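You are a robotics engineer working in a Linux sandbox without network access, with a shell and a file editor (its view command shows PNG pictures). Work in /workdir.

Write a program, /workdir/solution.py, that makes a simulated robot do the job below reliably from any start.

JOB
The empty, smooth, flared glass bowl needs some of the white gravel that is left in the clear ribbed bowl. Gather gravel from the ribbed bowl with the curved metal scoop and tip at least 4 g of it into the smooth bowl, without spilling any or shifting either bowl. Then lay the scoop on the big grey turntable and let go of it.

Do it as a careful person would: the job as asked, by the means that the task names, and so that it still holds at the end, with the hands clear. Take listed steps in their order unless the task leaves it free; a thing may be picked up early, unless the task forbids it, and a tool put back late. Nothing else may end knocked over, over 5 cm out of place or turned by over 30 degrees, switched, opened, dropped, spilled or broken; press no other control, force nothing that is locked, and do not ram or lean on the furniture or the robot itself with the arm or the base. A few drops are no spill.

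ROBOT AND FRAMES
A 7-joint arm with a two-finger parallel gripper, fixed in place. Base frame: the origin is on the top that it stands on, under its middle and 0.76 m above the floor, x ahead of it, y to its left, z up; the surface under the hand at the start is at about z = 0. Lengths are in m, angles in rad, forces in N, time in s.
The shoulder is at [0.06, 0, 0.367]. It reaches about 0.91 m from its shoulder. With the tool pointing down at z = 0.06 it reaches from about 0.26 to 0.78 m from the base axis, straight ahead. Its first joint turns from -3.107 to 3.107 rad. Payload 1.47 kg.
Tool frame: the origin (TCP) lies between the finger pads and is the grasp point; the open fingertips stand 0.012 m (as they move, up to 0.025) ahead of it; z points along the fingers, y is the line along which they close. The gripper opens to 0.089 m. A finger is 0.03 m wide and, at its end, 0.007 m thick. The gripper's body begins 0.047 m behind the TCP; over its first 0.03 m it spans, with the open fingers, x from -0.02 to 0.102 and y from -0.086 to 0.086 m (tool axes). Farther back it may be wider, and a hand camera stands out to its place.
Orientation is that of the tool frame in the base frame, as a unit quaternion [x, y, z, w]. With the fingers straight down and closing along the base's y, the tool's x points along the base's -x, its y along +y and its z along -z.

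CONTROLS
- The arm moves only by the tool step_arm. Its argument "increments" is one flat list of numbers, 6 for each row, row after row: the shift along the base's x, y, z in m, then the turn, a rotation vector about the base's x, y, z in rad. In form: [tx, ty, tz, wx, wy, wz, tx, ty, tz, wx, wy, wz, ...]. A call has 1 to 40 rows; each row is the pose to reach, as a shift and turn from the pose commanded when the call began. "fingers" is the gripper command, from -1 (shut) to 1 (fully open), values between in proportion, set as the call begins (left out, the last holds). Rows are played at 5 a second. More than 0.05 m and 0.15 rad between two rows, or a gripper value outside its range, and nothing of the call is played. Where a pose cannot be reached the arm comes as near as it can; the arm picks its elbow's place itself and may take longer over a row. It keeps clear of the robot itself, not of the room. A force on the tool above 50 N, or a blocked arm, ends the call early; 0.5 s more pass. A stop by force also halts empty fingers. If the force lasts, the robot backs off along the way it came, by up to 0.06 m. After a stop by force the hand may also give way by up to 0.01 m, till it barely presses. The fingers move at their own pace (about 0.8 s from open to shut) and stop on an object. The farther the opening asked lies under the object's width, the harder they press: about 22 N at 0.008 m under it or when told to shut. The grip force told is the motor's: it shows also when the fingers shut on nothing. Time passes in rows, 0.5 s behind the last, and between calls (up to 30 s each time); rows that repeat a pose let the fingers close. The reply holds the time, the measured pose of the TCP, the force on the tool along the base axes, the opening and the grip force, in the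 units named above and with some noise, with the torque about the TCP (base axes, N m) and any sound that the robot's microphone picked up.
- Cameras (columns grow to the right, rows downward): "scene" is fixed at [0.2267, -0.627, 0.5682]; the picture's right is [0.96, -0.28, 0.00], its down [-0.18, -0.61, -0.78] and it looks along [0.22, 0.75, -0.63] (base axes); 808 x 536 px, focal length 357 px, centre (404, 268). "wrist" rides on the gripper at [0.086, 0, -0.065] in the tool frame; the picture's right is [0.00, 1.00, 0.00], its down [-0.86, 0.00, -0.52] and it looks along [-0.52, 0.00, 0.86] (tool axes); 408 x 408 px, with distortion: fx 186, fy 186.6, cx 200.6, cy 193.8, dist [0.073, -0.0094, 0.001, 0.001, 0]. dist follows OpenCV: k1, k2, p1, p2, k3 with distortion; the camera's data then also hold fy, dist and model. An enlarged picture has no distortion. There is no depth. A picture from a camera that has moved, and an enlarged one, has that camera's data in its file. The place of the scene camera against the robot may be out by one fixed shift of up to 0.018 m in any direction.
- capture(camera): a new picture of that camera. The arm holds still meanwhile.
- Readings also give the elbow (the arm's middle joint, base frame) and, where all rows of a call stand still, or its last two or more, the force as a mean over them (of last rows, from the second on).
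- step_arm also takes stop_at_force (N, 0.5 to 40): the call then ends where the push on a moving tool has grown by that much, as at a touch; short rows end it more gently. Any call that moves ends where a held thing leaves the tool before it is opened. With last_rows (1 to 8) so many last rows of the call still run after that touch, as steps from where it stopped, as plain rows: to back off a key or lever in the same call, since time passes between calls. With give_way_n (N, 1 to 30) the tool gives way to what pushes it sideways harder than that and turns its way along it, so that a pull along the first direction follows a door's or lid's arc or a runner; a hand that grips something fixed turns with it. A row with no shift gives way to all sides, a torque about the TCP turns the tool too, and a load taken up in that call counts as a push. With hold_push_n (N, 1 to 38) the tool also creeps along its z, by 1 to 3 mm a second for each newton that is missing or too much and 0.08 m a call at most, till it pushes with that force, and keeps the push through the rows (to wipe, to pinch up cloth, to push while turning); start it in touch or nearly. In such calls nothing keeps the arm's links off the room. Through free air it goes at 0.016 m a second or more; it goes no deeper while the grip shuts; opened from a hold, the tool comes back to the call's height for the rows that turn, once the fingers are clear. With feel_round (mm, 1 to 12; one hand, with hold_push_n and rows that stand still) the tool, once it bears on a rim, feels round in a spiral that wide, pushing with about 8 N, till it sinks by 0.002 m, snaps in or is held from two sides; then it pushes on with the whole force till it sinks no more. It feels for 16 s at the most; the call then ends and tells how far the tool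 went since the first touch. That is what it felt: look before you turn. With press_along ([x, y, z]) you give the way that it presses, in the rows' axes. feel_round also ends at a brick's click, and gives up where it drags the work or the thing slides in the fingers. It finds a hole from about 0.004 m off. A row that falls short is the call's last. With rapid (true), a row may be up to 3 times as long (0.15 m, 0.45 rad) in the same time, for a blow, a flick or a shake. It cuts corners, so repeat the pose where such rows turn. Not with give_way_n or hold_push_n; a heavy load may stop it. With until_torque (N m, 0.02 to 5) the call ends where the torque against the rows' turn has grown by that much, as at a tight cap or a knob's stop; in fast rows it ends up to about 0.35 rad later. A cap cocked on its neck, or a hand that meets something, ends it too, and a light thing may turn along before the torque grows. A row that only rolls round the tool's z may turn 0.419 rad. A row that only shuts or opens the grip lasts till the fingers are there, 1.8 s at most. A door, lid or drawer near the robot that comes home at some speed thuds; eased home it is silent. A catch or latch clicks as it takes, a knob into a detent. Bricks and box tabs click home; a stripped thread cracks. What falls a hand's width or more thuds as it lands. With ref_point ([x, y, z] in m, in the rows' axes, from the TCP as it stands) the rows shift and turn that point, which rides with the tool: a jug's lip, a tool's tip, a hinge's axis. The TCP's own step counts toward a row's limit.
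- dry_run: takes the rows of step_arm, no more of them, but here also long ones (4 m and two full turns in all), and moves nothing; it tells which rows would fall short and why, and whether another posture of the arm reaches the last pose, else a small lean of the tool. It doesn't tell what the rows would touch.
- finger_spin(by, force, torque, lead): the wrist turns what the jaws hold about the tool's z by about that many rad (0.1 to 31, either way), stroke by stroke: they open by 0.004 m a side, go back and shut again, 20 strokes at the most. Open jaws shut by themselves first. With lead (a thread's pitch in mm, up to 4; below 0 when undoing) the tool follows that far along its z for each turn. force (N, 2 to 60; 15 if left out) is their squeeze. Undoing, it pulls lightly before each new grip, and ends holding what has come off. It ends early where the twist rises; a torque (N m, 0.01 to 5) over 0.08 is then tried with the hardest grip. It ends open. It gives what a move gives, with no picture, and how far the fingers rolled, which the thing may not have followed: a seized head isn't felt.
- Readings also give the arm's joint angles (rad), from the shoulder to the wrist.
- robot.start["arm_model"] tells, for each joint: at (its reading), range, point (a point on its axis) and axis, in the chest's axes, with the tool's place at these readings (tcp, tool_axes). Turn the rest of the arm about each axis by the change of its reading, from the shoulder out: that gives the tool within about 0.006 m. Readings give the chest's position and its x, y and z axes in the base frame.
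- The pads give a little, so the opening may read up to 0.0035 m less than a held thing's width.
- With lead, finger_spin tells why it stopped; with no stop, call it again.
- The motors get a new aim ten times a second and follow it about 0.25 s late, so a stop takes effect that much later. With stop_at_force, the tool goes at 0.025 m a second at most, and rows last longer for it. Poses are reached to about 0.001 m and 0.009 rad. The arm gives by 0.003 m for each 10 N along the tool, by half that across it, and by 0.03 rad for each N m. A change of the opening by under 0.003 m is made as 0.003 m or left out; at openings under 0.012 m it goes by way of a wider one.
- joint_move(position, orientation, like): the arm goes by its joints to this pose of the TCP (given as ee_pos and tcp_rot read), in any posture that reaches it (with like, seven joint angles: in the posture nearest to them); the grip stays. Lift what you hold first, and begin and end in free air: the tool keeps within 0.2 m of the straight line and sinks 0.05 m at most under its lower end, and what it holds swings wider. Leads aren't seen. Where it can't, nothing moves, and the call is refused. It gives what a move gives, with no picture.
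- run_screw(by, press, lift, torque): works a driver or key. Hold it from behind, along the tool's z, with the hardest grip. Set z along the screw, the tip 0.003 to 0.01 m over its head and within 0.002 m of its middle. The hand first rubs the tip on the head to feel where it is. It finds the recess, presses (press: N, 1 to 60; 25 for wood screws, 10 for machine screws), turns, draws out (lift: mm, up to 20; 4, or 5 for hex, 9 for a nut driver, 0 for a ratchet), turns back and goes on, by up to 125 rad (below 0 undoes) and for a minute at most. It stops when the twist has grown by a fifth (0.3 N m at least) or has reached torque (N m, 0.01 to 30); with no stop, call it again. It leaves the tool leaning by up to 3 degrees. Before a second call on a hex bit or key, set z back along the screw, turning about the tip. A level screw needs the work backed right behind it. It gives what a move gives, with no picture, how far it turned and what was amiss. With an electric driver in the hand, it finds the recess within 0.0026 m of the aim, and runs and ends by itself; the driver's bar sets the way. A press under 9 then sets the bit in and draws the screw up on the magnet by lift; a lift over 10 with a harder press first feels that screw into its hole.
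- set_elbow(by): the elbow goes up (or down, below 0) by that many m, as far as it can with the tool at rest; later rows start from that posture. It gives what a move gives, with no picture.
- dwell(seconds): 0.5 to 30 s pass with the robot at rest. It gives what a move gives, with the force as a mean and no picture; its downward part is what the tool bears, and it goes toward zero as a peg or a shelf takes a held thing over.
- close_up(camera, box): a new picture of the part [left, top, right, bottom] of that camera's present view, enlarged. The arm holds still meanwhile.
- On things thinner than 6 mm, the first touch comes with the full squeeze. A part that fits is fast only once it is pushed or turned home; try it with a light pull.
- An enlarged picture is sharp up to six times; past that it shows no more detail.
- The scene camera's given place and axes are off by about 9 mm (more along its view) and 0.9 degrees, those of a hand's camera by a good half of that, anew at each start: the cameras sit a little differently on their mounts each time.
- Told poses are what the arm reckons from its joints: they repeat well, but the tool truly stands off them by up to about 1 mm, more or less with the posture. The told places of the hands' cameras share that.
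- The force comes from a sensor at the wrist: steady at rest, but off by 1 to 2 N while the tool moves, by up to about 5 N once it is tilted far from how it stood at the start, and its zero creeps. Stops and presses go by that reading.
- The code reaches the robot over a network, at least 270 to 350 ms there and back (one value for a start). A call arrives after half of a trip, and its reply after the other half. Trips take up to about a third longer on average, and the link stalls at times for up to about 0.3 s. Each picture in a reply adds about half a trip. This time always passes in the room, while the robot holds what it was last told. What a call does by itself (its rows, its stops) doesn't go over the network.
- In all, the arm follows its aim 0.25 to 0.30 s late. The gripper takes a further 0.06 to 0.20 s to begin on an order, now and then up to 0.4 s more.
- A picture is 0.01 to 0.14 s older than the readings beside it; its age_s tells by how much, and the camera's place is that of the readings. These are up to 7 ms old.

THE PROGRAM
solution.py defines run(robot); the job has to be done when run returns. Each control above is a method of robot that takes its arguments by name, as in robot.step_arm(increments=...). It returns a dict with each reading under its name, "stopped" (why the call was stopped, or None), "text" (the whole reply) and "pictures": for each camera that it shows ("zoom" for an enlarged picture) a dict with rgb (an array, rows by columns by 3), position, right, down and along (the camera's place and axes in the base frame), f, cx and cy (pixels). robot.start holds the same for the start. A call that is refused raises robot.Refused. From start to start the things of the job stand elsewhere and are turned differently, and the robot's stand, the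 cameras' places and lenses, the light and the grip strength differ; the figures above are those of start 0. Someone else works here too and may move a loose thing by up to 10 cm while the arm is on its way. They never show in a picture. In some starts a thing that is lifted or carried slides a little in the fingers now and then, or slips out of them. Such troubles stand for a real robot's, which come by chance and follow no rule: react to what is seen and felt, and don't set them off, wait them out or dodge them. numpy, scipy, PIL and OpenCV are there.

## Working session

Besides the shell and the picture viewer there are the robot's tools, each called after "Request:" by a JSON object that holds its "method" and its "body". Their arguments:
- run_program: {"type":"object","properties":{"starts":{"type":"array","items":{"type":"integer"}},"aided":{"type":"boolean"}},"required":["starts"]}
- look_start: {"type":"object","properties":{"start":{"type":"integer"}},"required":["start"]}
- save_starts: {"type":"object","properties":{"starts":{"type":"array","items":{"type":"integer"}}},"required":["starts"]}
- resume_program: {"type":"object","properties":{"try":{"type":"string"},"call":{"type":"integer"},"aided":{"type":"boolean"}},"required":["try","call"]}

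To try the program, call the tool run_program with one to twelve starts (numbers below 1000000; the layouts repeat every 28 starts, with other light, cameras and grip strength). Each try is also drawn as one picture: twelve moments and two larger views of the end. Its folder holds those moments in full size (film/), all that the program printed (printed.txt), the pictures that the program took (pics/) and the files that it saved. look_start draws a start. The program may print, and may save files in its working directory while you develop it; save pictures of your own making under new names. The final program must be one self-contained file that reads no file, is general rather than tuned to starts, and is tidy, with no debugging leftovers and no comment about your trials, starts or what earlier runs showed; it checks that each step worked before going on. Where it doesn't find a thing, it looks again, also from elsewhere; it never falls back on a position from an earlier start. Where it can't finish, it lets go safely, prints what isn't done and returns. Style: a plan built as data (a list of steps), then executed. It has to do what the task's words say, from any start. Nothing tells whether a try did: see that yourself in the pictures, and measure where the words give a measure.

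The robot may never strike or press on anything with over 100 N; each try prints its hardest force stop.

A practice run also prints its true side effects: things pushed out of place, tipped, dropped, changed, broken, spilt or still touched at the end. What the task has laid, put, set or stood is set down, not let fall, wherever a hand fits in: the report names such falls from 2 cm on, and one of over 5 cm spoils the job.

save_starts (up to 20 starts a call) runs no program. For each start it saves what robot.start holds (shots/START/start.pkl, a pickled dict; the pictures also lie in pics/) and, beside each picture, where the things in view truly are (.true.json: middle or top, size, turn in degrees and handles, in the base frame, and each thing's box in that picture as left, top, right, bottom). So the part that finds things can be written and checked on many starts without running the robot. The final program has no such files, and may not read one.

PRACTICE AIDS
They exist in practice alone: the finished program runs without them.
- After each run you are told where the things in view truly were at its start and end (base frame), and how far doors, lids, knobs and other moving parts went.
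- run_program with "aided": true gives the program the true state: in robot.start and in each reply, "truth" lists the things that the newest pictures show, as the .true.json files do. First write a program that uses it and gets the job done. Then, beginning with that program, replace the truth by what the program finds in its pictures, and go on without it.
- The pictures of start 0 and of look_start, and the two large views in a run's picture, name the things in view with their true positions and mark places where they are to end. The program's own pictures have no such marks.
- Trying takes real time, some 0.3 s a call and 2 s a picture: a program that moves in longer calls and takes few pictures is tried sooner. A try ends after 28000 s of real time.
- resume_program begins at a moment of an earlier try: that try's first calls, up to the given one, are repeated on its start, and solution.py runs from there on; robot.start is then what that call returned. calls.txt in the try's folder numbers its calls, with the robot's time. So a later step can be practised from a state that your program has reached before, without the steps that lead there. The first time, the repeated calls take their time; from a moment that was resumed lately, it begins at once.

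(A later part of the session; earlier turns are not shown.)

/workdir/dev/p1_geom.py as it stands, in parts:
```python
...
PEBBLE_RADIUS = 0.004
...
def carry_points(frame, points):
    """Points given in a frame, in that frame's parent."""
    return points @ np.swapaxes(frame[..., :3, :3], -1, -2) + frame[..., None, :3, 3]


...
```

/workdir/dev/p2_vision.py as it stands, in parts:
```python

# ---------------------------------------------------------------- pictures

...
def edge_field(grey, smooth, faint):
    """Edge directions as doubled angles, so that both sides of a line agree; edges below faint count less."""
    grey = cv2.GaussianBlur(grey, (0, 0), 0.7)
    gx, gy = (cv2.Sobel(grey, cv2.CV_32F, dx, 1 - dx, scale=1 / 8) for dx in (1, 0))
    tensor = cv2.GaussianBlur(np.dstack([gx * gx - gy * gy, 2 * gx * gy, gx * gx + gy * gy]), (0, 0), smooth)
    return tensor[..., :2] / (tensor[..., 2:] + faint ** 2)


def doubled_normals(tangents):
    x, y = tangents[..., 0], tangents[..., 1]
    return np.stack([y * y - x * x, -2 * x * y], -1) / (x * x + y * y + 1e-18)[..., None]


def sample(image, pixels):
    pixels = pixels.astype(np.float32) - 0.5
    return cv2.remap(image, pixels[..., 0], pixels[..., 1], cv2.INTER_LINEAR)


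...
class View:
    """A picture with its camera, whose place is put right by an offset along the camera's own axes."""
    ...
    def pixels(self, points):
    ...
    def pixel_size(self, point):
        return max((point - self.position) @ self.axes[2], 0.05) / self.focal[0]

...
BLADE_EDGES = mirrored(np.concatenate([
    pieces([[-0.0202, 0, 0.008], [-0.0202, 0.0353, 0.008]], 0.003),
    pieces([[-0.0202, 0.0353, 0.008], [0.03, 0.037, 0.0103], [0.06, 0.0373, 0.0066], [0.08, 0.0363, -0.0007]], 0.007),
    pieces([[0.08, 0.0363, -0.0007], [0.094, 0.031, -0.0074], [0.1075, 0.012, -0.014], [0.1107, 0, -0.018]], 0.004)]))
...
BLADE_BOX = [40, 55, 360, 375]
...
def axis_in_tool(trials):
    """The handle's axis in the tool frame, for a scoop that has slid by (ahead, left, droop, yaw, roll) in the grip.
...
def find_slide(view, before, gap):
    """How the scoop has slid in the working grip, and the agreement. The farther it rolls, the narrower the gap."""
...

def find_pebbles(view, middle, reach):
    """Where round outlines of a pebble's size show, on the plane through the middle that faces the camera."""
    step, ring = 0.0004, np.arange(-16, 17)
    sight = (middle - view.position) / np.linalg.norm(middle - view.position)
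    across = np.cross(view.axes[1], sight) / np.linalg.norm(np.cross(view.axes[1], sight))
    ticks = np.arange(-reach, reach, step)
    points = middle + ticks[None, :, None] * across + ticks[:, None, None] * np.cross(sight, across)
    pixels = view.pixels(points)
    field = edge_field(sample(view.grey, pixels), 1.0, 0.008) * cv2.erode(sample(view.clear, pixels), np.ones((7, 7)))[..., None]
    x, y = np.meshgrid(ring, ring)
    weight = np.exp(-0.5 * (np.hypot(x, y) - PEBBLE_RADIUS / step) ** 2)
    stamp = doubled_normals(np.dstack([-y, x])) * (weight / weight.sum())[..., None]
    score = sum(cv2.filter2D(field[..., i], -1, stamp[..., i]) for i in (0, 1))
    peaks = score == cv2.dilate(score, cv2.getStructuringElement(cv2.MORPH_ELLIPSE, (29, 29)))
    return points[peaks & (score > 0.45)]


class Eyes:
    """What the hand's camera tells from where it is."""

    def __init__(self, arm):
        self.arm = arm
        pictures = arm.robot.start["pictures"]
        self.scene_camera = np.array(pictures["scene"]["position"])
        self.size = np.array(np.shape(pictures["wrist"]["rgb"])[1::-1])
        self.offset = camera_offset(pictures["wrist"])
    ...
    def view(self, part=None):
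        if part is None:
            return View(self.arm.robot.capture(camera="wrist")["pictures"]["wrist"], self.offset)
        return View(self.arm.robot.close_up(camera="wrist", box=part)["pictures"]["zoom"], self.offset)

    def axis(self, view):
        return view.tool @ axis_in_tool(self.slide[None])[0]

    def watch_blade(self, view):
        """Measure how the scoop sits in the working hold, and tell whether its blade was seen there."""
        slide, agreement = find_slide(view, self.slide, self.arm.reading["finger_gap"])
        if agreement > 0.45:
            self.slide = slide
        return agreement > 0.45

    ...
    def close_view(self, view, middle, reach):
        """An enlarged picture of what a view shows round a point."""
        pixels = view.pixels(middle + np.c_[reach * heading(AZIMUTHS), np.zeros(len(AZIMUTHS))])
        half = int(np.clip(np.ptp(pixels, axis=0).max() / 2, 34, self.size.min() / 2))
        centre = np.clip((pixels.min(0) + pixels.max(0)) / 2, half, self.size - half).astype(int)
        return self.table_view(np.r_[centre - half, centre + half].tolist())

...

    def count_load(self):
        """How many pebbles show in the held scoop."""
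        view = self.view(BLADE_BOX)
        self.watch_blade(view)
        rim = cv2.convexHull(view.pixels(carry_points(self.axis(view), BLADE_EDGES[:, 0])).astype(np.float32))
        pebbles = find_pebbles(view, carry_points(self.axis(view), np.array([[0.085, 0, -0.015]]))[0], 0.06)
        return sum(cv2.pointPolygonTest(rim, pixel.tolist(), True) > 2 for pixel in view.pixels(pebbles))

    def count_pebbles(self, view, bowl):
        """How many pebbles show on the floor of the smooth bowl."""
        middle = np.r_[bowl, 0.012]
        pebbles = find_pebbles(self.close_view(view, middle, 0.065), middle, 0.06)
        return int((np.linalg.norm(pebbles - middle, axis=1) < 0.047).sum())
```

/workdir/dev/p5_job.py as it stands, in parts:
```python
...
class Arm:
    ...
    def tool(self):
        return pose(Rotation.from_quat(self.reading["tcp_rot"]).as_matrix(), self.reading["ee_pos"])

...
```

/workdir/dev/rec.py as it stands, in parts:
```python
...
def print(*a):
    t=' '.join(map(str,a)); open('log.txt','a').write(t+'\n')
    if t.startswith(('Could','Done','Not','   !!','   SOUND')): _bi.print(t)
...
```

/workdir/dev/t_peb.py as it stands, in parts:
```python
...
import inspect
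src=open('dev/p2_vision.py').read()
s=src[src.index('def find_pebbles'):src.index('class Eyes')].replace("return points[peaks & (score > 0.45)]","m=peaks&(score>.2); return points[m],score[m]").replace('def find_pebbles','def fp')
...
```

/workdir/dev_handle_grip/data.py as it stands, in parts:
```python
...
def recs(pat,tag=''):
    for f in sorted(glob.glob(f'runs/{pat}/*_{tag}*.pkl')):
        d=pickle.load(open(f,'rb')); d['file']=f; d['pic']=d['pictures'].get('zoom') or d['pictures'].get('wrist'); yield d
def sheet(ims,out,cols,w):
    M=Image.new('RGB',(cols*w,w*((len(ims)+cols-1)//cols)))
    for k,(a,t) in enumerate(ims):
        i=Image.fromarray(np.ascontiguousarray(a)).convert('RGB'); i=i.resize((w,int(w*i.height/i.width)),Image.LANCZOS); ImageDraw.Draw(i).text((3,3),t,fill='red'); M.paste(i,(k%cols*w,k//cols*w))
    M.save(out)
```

View /tmp/s1.png

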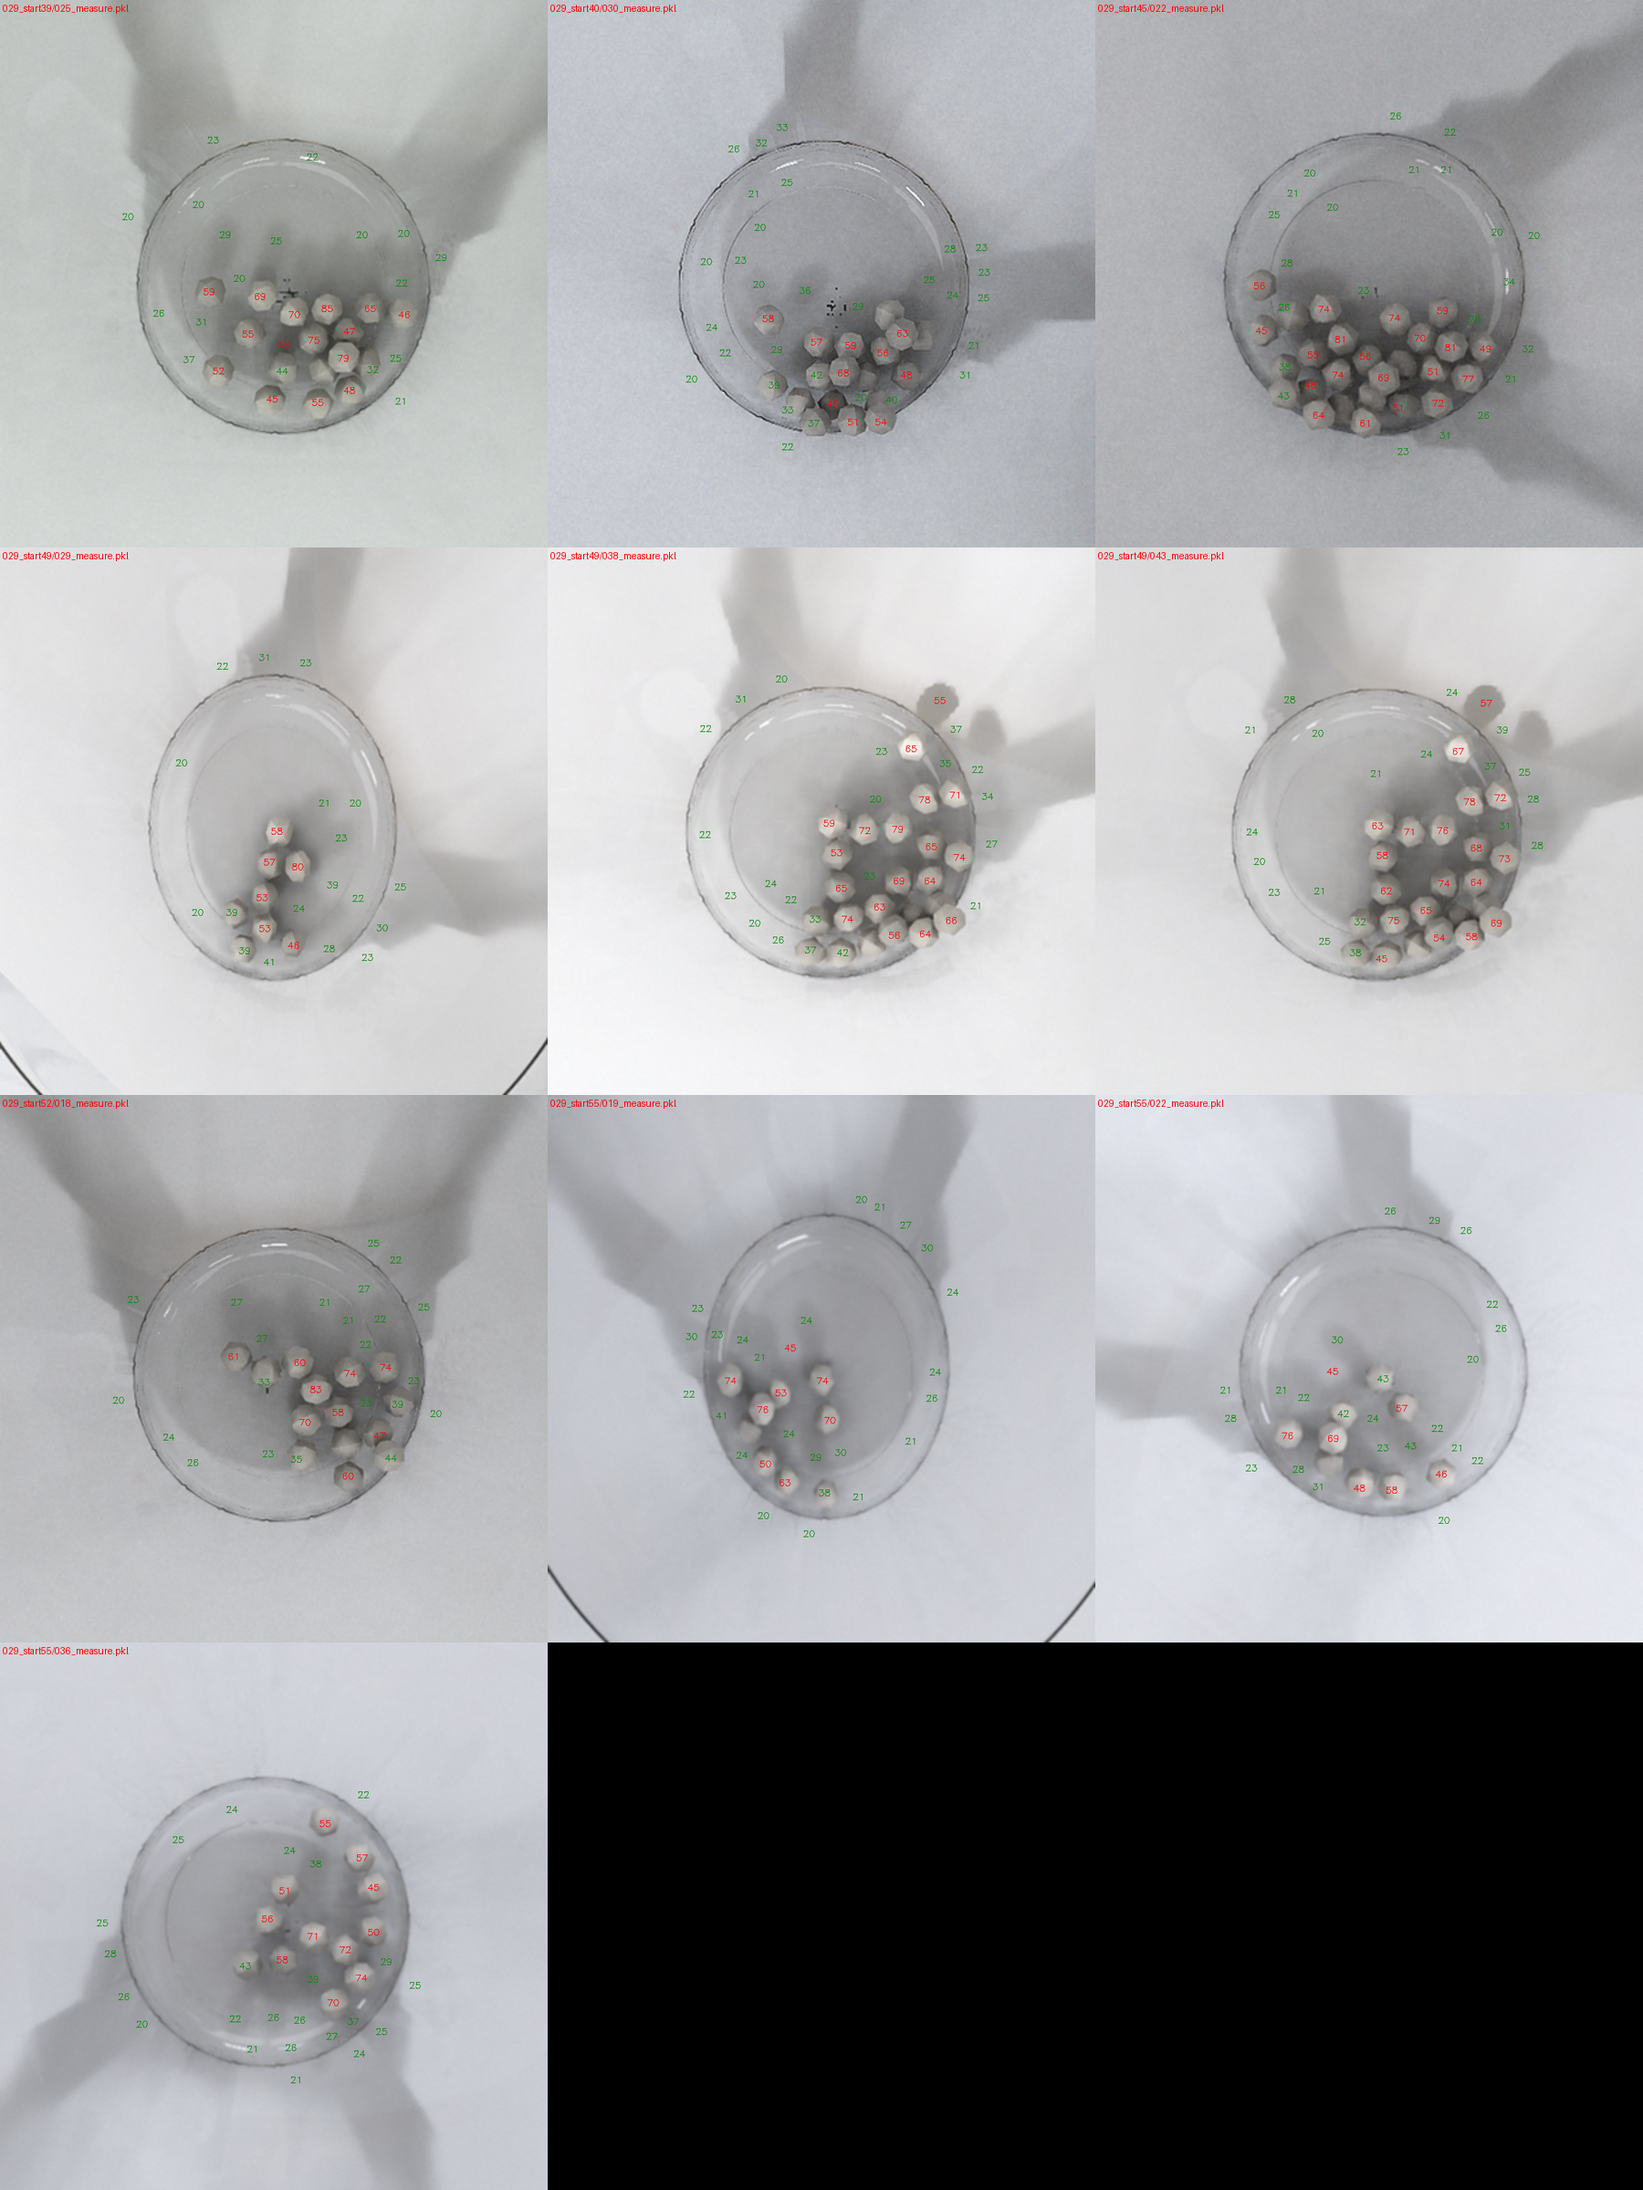

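```bash
cd /workdir; cat > dev/t_peb2.py <<'EOF'
import sys; sys.path.insert(0,'dev'); from lib import *
src=open('dev/p2_vision.py').read()
s=src[src.index('def find_pebbles'):src.index('class Eyes')].replace("return points[peaks & (score > 0.45)]","""rgb=np.log(sample(view.rgb,pixels).astype(np.float32)+10); w=cv2.GaussianBlur(rgb[...,0]-rgb[...,2],(0,0),4); w=w-np.percentile(w,30)
    g=sample(view.grey,pixels); dog=cv2.GaussianBlur(g,(0,0),4)-cv2.GaussianBlur(g,(0,0),12)
    m=peaks&(score>.25); return points[m],score[m],w[m],dog[m]""").replace('def find_pebbles','def fp')
exec(s)
ims=[]
for run in sys.argv[2:]:
    for d in recs(run,sys.argv[1]):
        if 'zoom' not in d['pictures']: continue
        v=view(d) if sys.argv[1]=='measure' else View(d['pic'],d['offset']); im=v.rgb.copy()
        if sys.argv[1]=='measure':
            m=np.r_[d['places']['smooth bowl'],.012]; P,S,W,D=fp(v,m,.06); k=np.linalg.norm(P-m,axis=1)<.047
        else:
            ax=v.tool@axis_in_tool(d['slide'][None])[0]
            P,S,W,D=fp(v,carry_points(ax,np.array([[.085,0,-.015]]))[0],.06)
            rim=cv2.convexHull(v.pixels(carry_points(ax,BLADE_EDGES[:,0])).astype(np.float32)); k=np.array([cv2.pointPolygonTest(rim,p.tolist(),True)>2 for p in v.pixels(P)],bool)
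        z=3
        im=cv2.resize(im,None,fx=z,fy=z,interpolation=cv2.INTER_CUBIC)
        P,S,W,D=P[k],S[k],W[k],D[k]
        for p,s_,w,dd in zip(v.pixels(P)*z,S,W,D):
            cv2.putText(im,'%d'%(s_*100),(int(p[0])-9,int(p[1])-3),0,.5,(255,0,0) if s_>.45 else (0,140,0)); cv2.putText(im,'%d/%d'%(w*100,dd*100),(int(p[0])-15,int(p[1])+12),0,.45,(0,0,255))
        c=v.pixels(P).mean(0)*z if len(P) else np.array([612,612]); c=np.clip(c,380,im.shape[0]-380).astype(int); im=im[c[1]-380:c[1]+380,c[0]-380:c[0]+380]
        ims.append((im,d['file'][5:]))
sheet(ims[:9],'/tmp/s1.png',3,600)
sheet(ims[9:18] or ims[:1],'/tmp/s2.png',3,600)
EOF
python3 dev/t_peb2.py measure '029_start*'
```

```text
(no output)
```

View /tmp/s1.png

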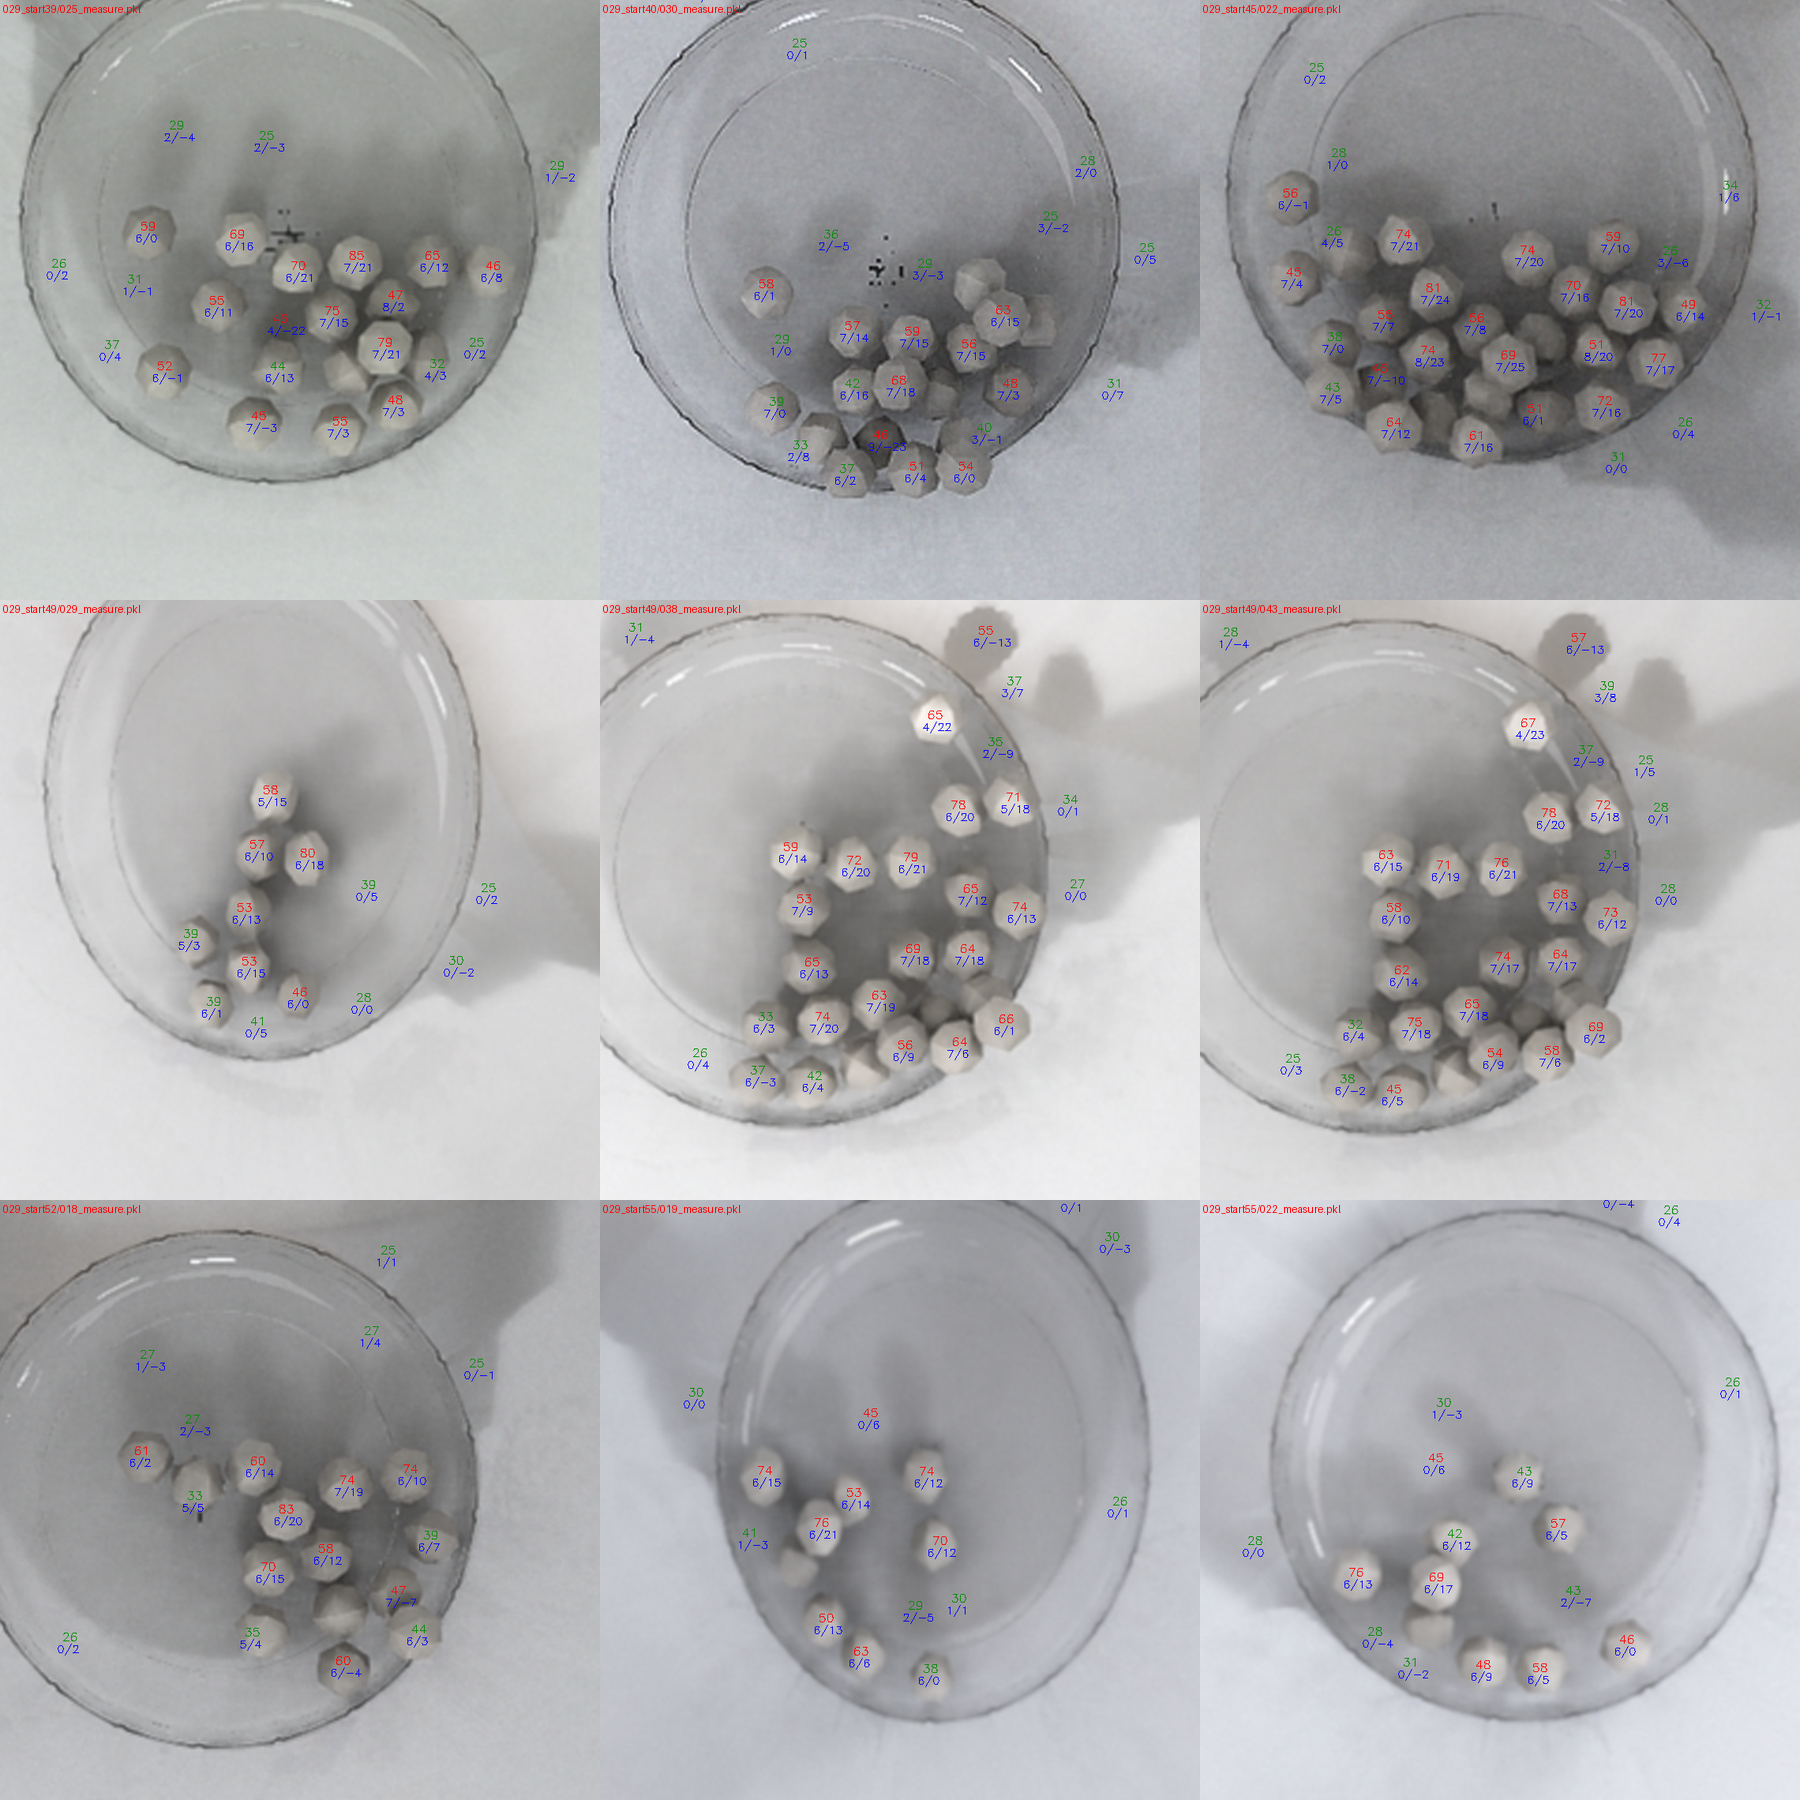

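```bash
cd /workdir; python3 dev/t_peb2.py gather '029_start*'
```

```text
(no output)
```

View /tmp/s1.png

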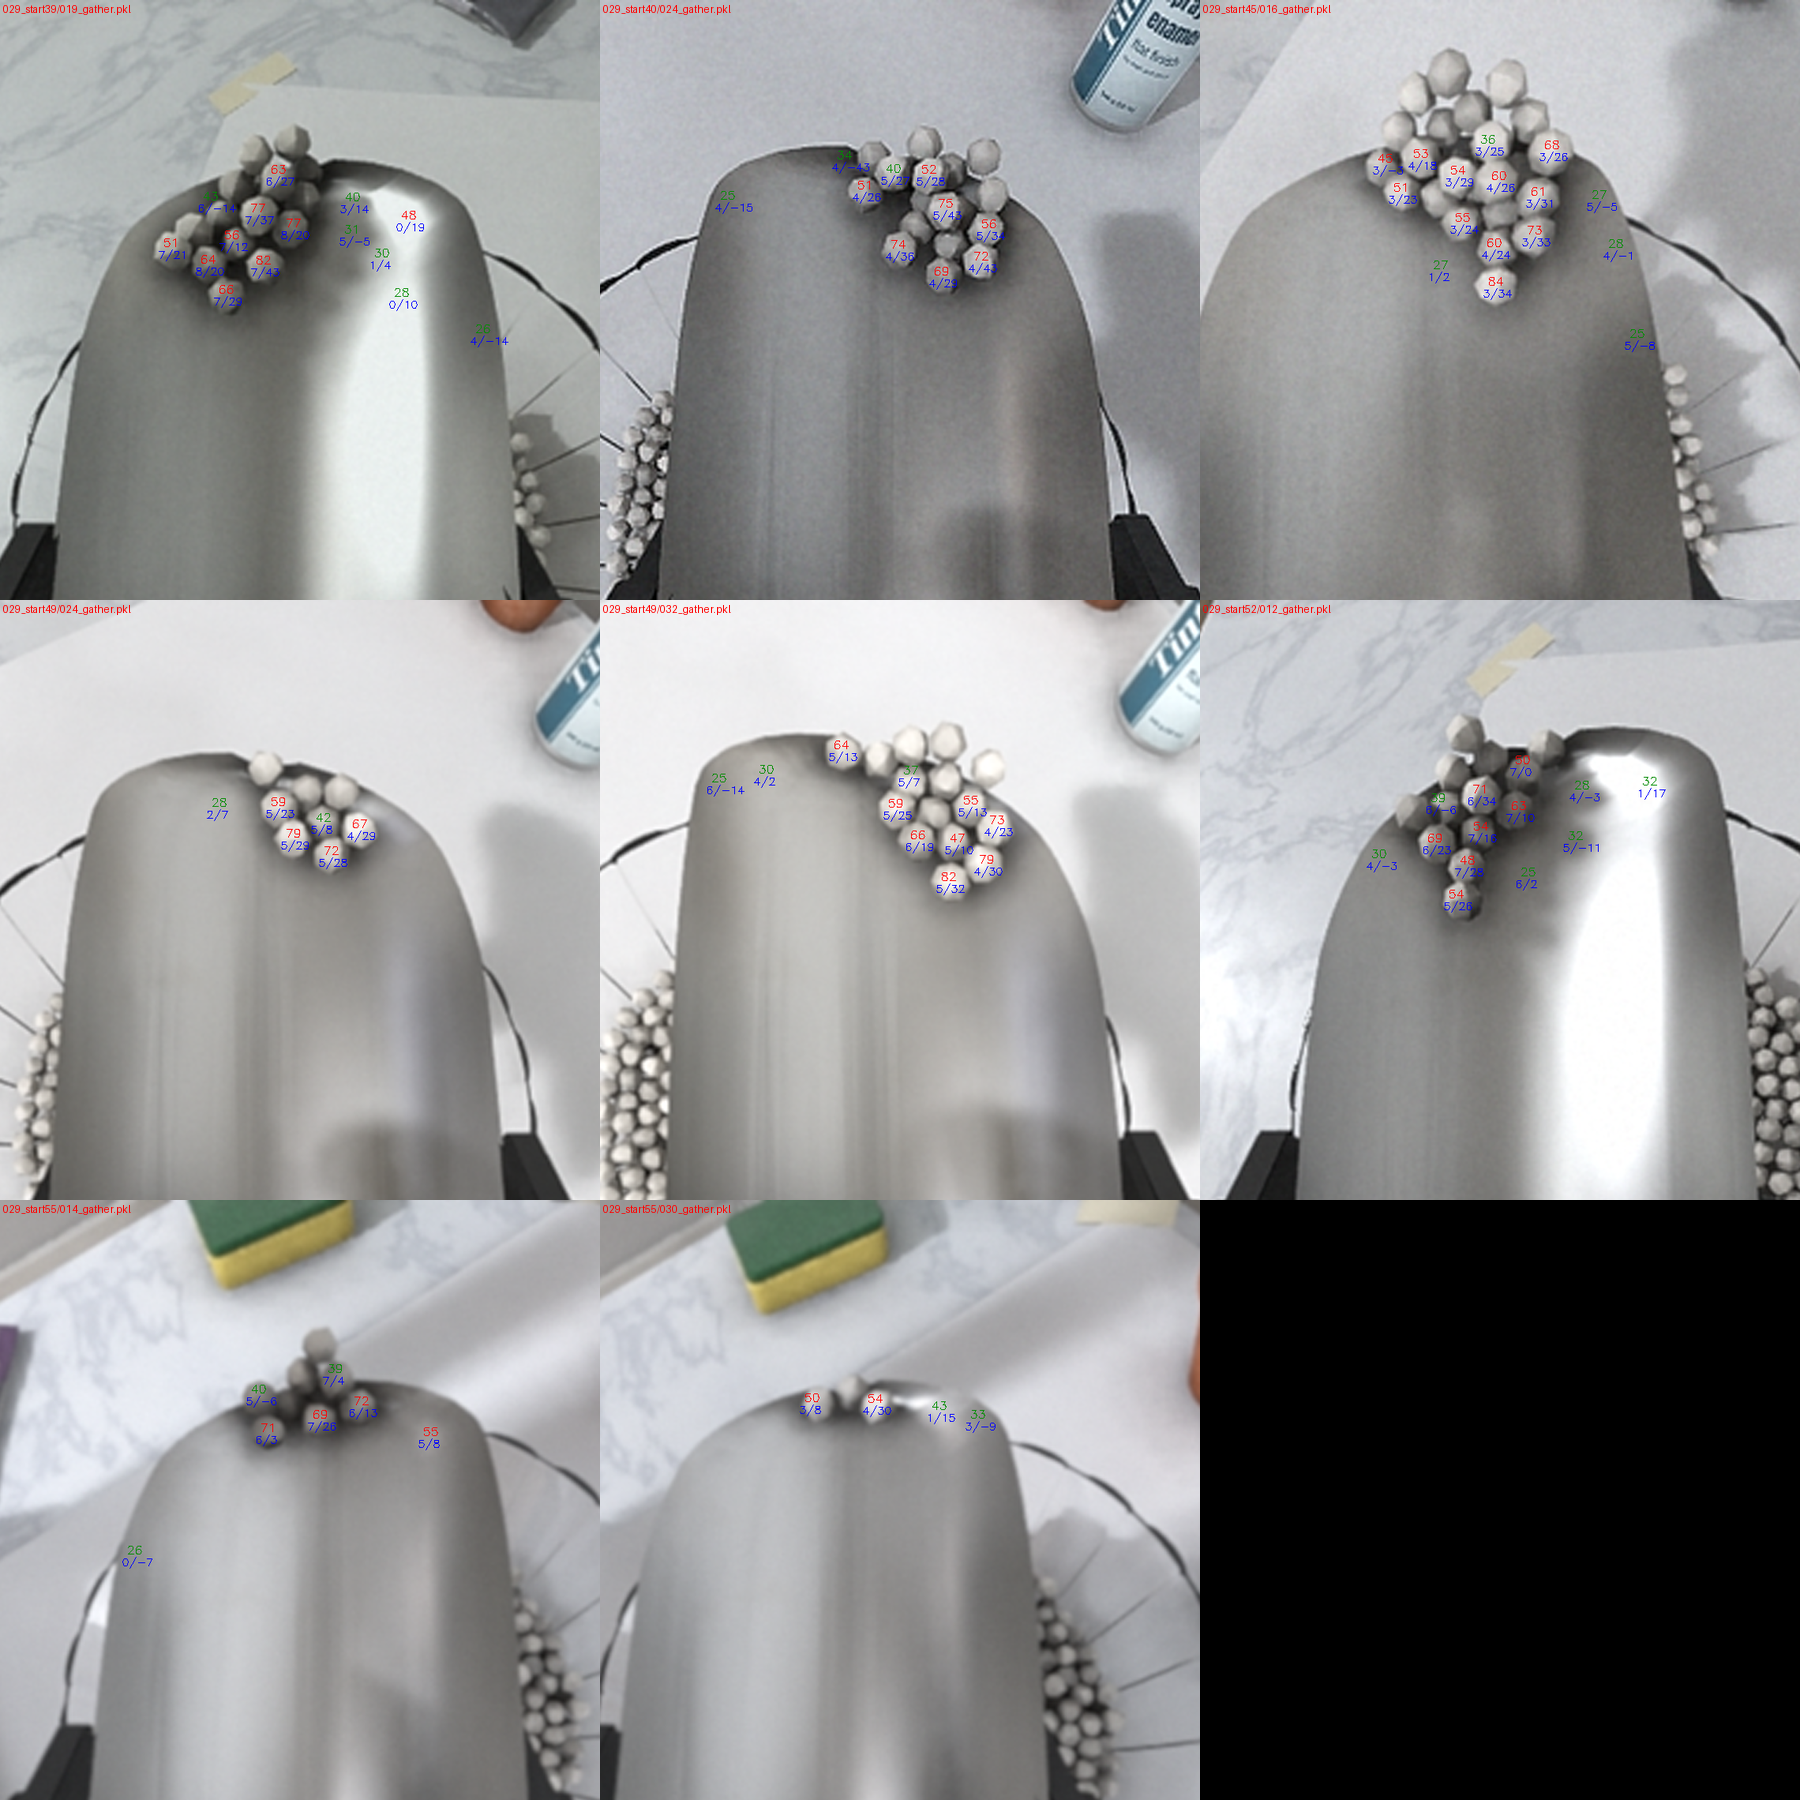

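```bash
cd /workdir; python3 - <<'EOF'
import re
p='dev/p2_vision.py'; s=open(p).read()
a=s.index('def find_pebbles'); b=s.index('class Eyes')
s=s[:a]+'''def find_pebbles(view, middle, reach, least):
    """Where round patches of a pebble's size and warm tint show, on the plane through the middle that faces the camera."""
    step, ring = 0.0004, np.arange(-16, 17)
    sight = (middle - view.position) / np.linalg.norm(middle - view.position)
    across = np.cross(view.axes[1], sight) / np.linalg.norm(np.cross(view.axes[1], sight))
    ticks = np.arange(-reach, reach, step)
    points = middle + ticks[None, :, None] * across + ticks[:, None, None] * np.cross(sight, across)
    pixels = view.pixels(points)
    field = edge_field(sample(view.grey, pixels), 1.0, 0.008) * cv2.erode(sample(view.clear, pixels), np.ones((7, 7)))[..., None]
    x, y = np.meshgrid(ring, ring)
    weight = np.exp(-0.5 * (np.hypot(x, y) - PEBBLE_RADIUS / step) ** 2)
    stamp = doubled_normals(np.dstack([-y, x])) * (weight / weight.sum())[..., None]
    colour = np.log(sample(view.rgb, pixels) + np.float32(10))
    warmth = cv2.GaussianBlur(colour[..., 0] - colour[..., 2], (0, 0), 4)
    score = sum(cv2.filter2D(field[..., i], -1, stamp[..., i]) for i in (0, 1))
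    score += 5 * np.clip(warmth - np.percentile(warmth, 30), 0, 0.06)
    peaks = score == cv2.dilate(score, cv2.getStructuringElement(cv2.MORPH_ELLIPSE, (29, 29)))
    return points[peaks & (score > least)]


'''+s[b:]
a=s.index('    def count_load')
s=s[:a]+'''    def count_load(self, overhang):
        """How many pebbles show in the held scoop, or hang over its rim by no more than the overhang."""
        view = self.view(BLADE_BOX)
        self.watch_blade(view)
        rim = cv2.convexHull(view.pixels(carry_points(self.axis(view), BLADE_EDGES[:, 0])).astype(np.float32))
        middle = carry_points(self.axis(view), np.array([[0.085, 0, -0.015]]))[0]
        return sum(cv2.pointPolygonTest(rim, pixel.tolist(), True) * view.pixel_size(middle) > -overhang
                   for pixel in view.pixels(find_pebbles(view, middle, 0.06, 0.68)))

    def count_pebbles(self, view, bowl):
        """How many pebbles show on the floor of the smooth bowl."""
        middle = np.r_[bowl, 0.012]
        pebbles = find_pebbles(self.close_view(view, middle, 0.065), middle, 0.06, 0.58)
        return int((np.linalg.norm(pebbles - middle, axis=1) < 0.043).sum())
'''
open(p,'w').write(s)
EOF
cat > dev/t_peb.py <<'EOF'
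import sys; sys.path.insert(0,'dev'); from lib import *
ims=[]; tag=sys.argv[1]
for run in sys.argv[2:]:
    for d in recs(run,tag):
        if 'zoom' not in d['pictures'] or 'slide' not in d: continue
        v=view(d) if tag=='measure' else View(d['pic'],d['offset']); im=v.rgb.copy()
        if tag=='measure':
            m=np.r_[d['places']['smooth bowl'],.012]; P=find_pebbles(v,m,.06,.58); k=np.linalg.norm(P-m,axis=1)<.043
        else:
            sl,a=find_slide(v,d['slide'],d['gap'])
            ax=v.tool@axis_in_tool(sl[None])[0]; m=carry_points(ax,np.array([[.085,0,-.015]]))[0]
            P=find_pebbles(v,m,.06,.68)
            rim=cv2.convexHull(v.pixels(carry_points(ax,BLADE_EDGES[:,0])).astype(np.float32)); k=np.array([cv2.pointPolygonTest(rim,p.tolist(),True)*v.pixel_size(m)>-(0.008 if tag=='gather' else -.001) for p in v.pixels(P)],bool)
        P=P[k]
        for p in v.pixels(P): cv2.circle(im,(int(p[0]),int(p[1])),2,(255,0,0),-1)
        c=v.pixels(m).astype(int); c=np.clip(c,130,408-130); im=im[c[1]-130:c[1]+130,c[0]-130:c[0]+130]
        ims.append((im,d['file'][5:-4]+' %d'%len(P)))
print(len(ims),[t.split()[-1] for _,t in ims])
sheet(ims[-30:],'/tmp/s1.png',6,300)
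EOF
python3 dev/t_peb.py measure '02[4-9]_start*' '018*'; cp /tmp/s1.png /tmp/s2.png; python3 dev/t_peb.py gather '02[4-9]_start*'; cp /tmp/s1.png /tmp/s3.png; python3 dev/t_peb.py tip '02[4-9]_start*'
```

```text
22 ['21', '16', '29', '16', '14', '22', '8', '20', '20', '12', '8', '9', '12', '27', '15', '18', '18', '26', '22', '22', '21', '20']
18 ['1', '1', '0', '10', '1', '15', '2', '9', '2', '18', '12', '9', '10', '5', '9', '10', '7', '4']
21 ['2', '0', '9', '10', '0', '10', '9', '0', '8', '10', '0', '13', '0', '0', '0', '0', '0', '0', '0', '0', '0']
```

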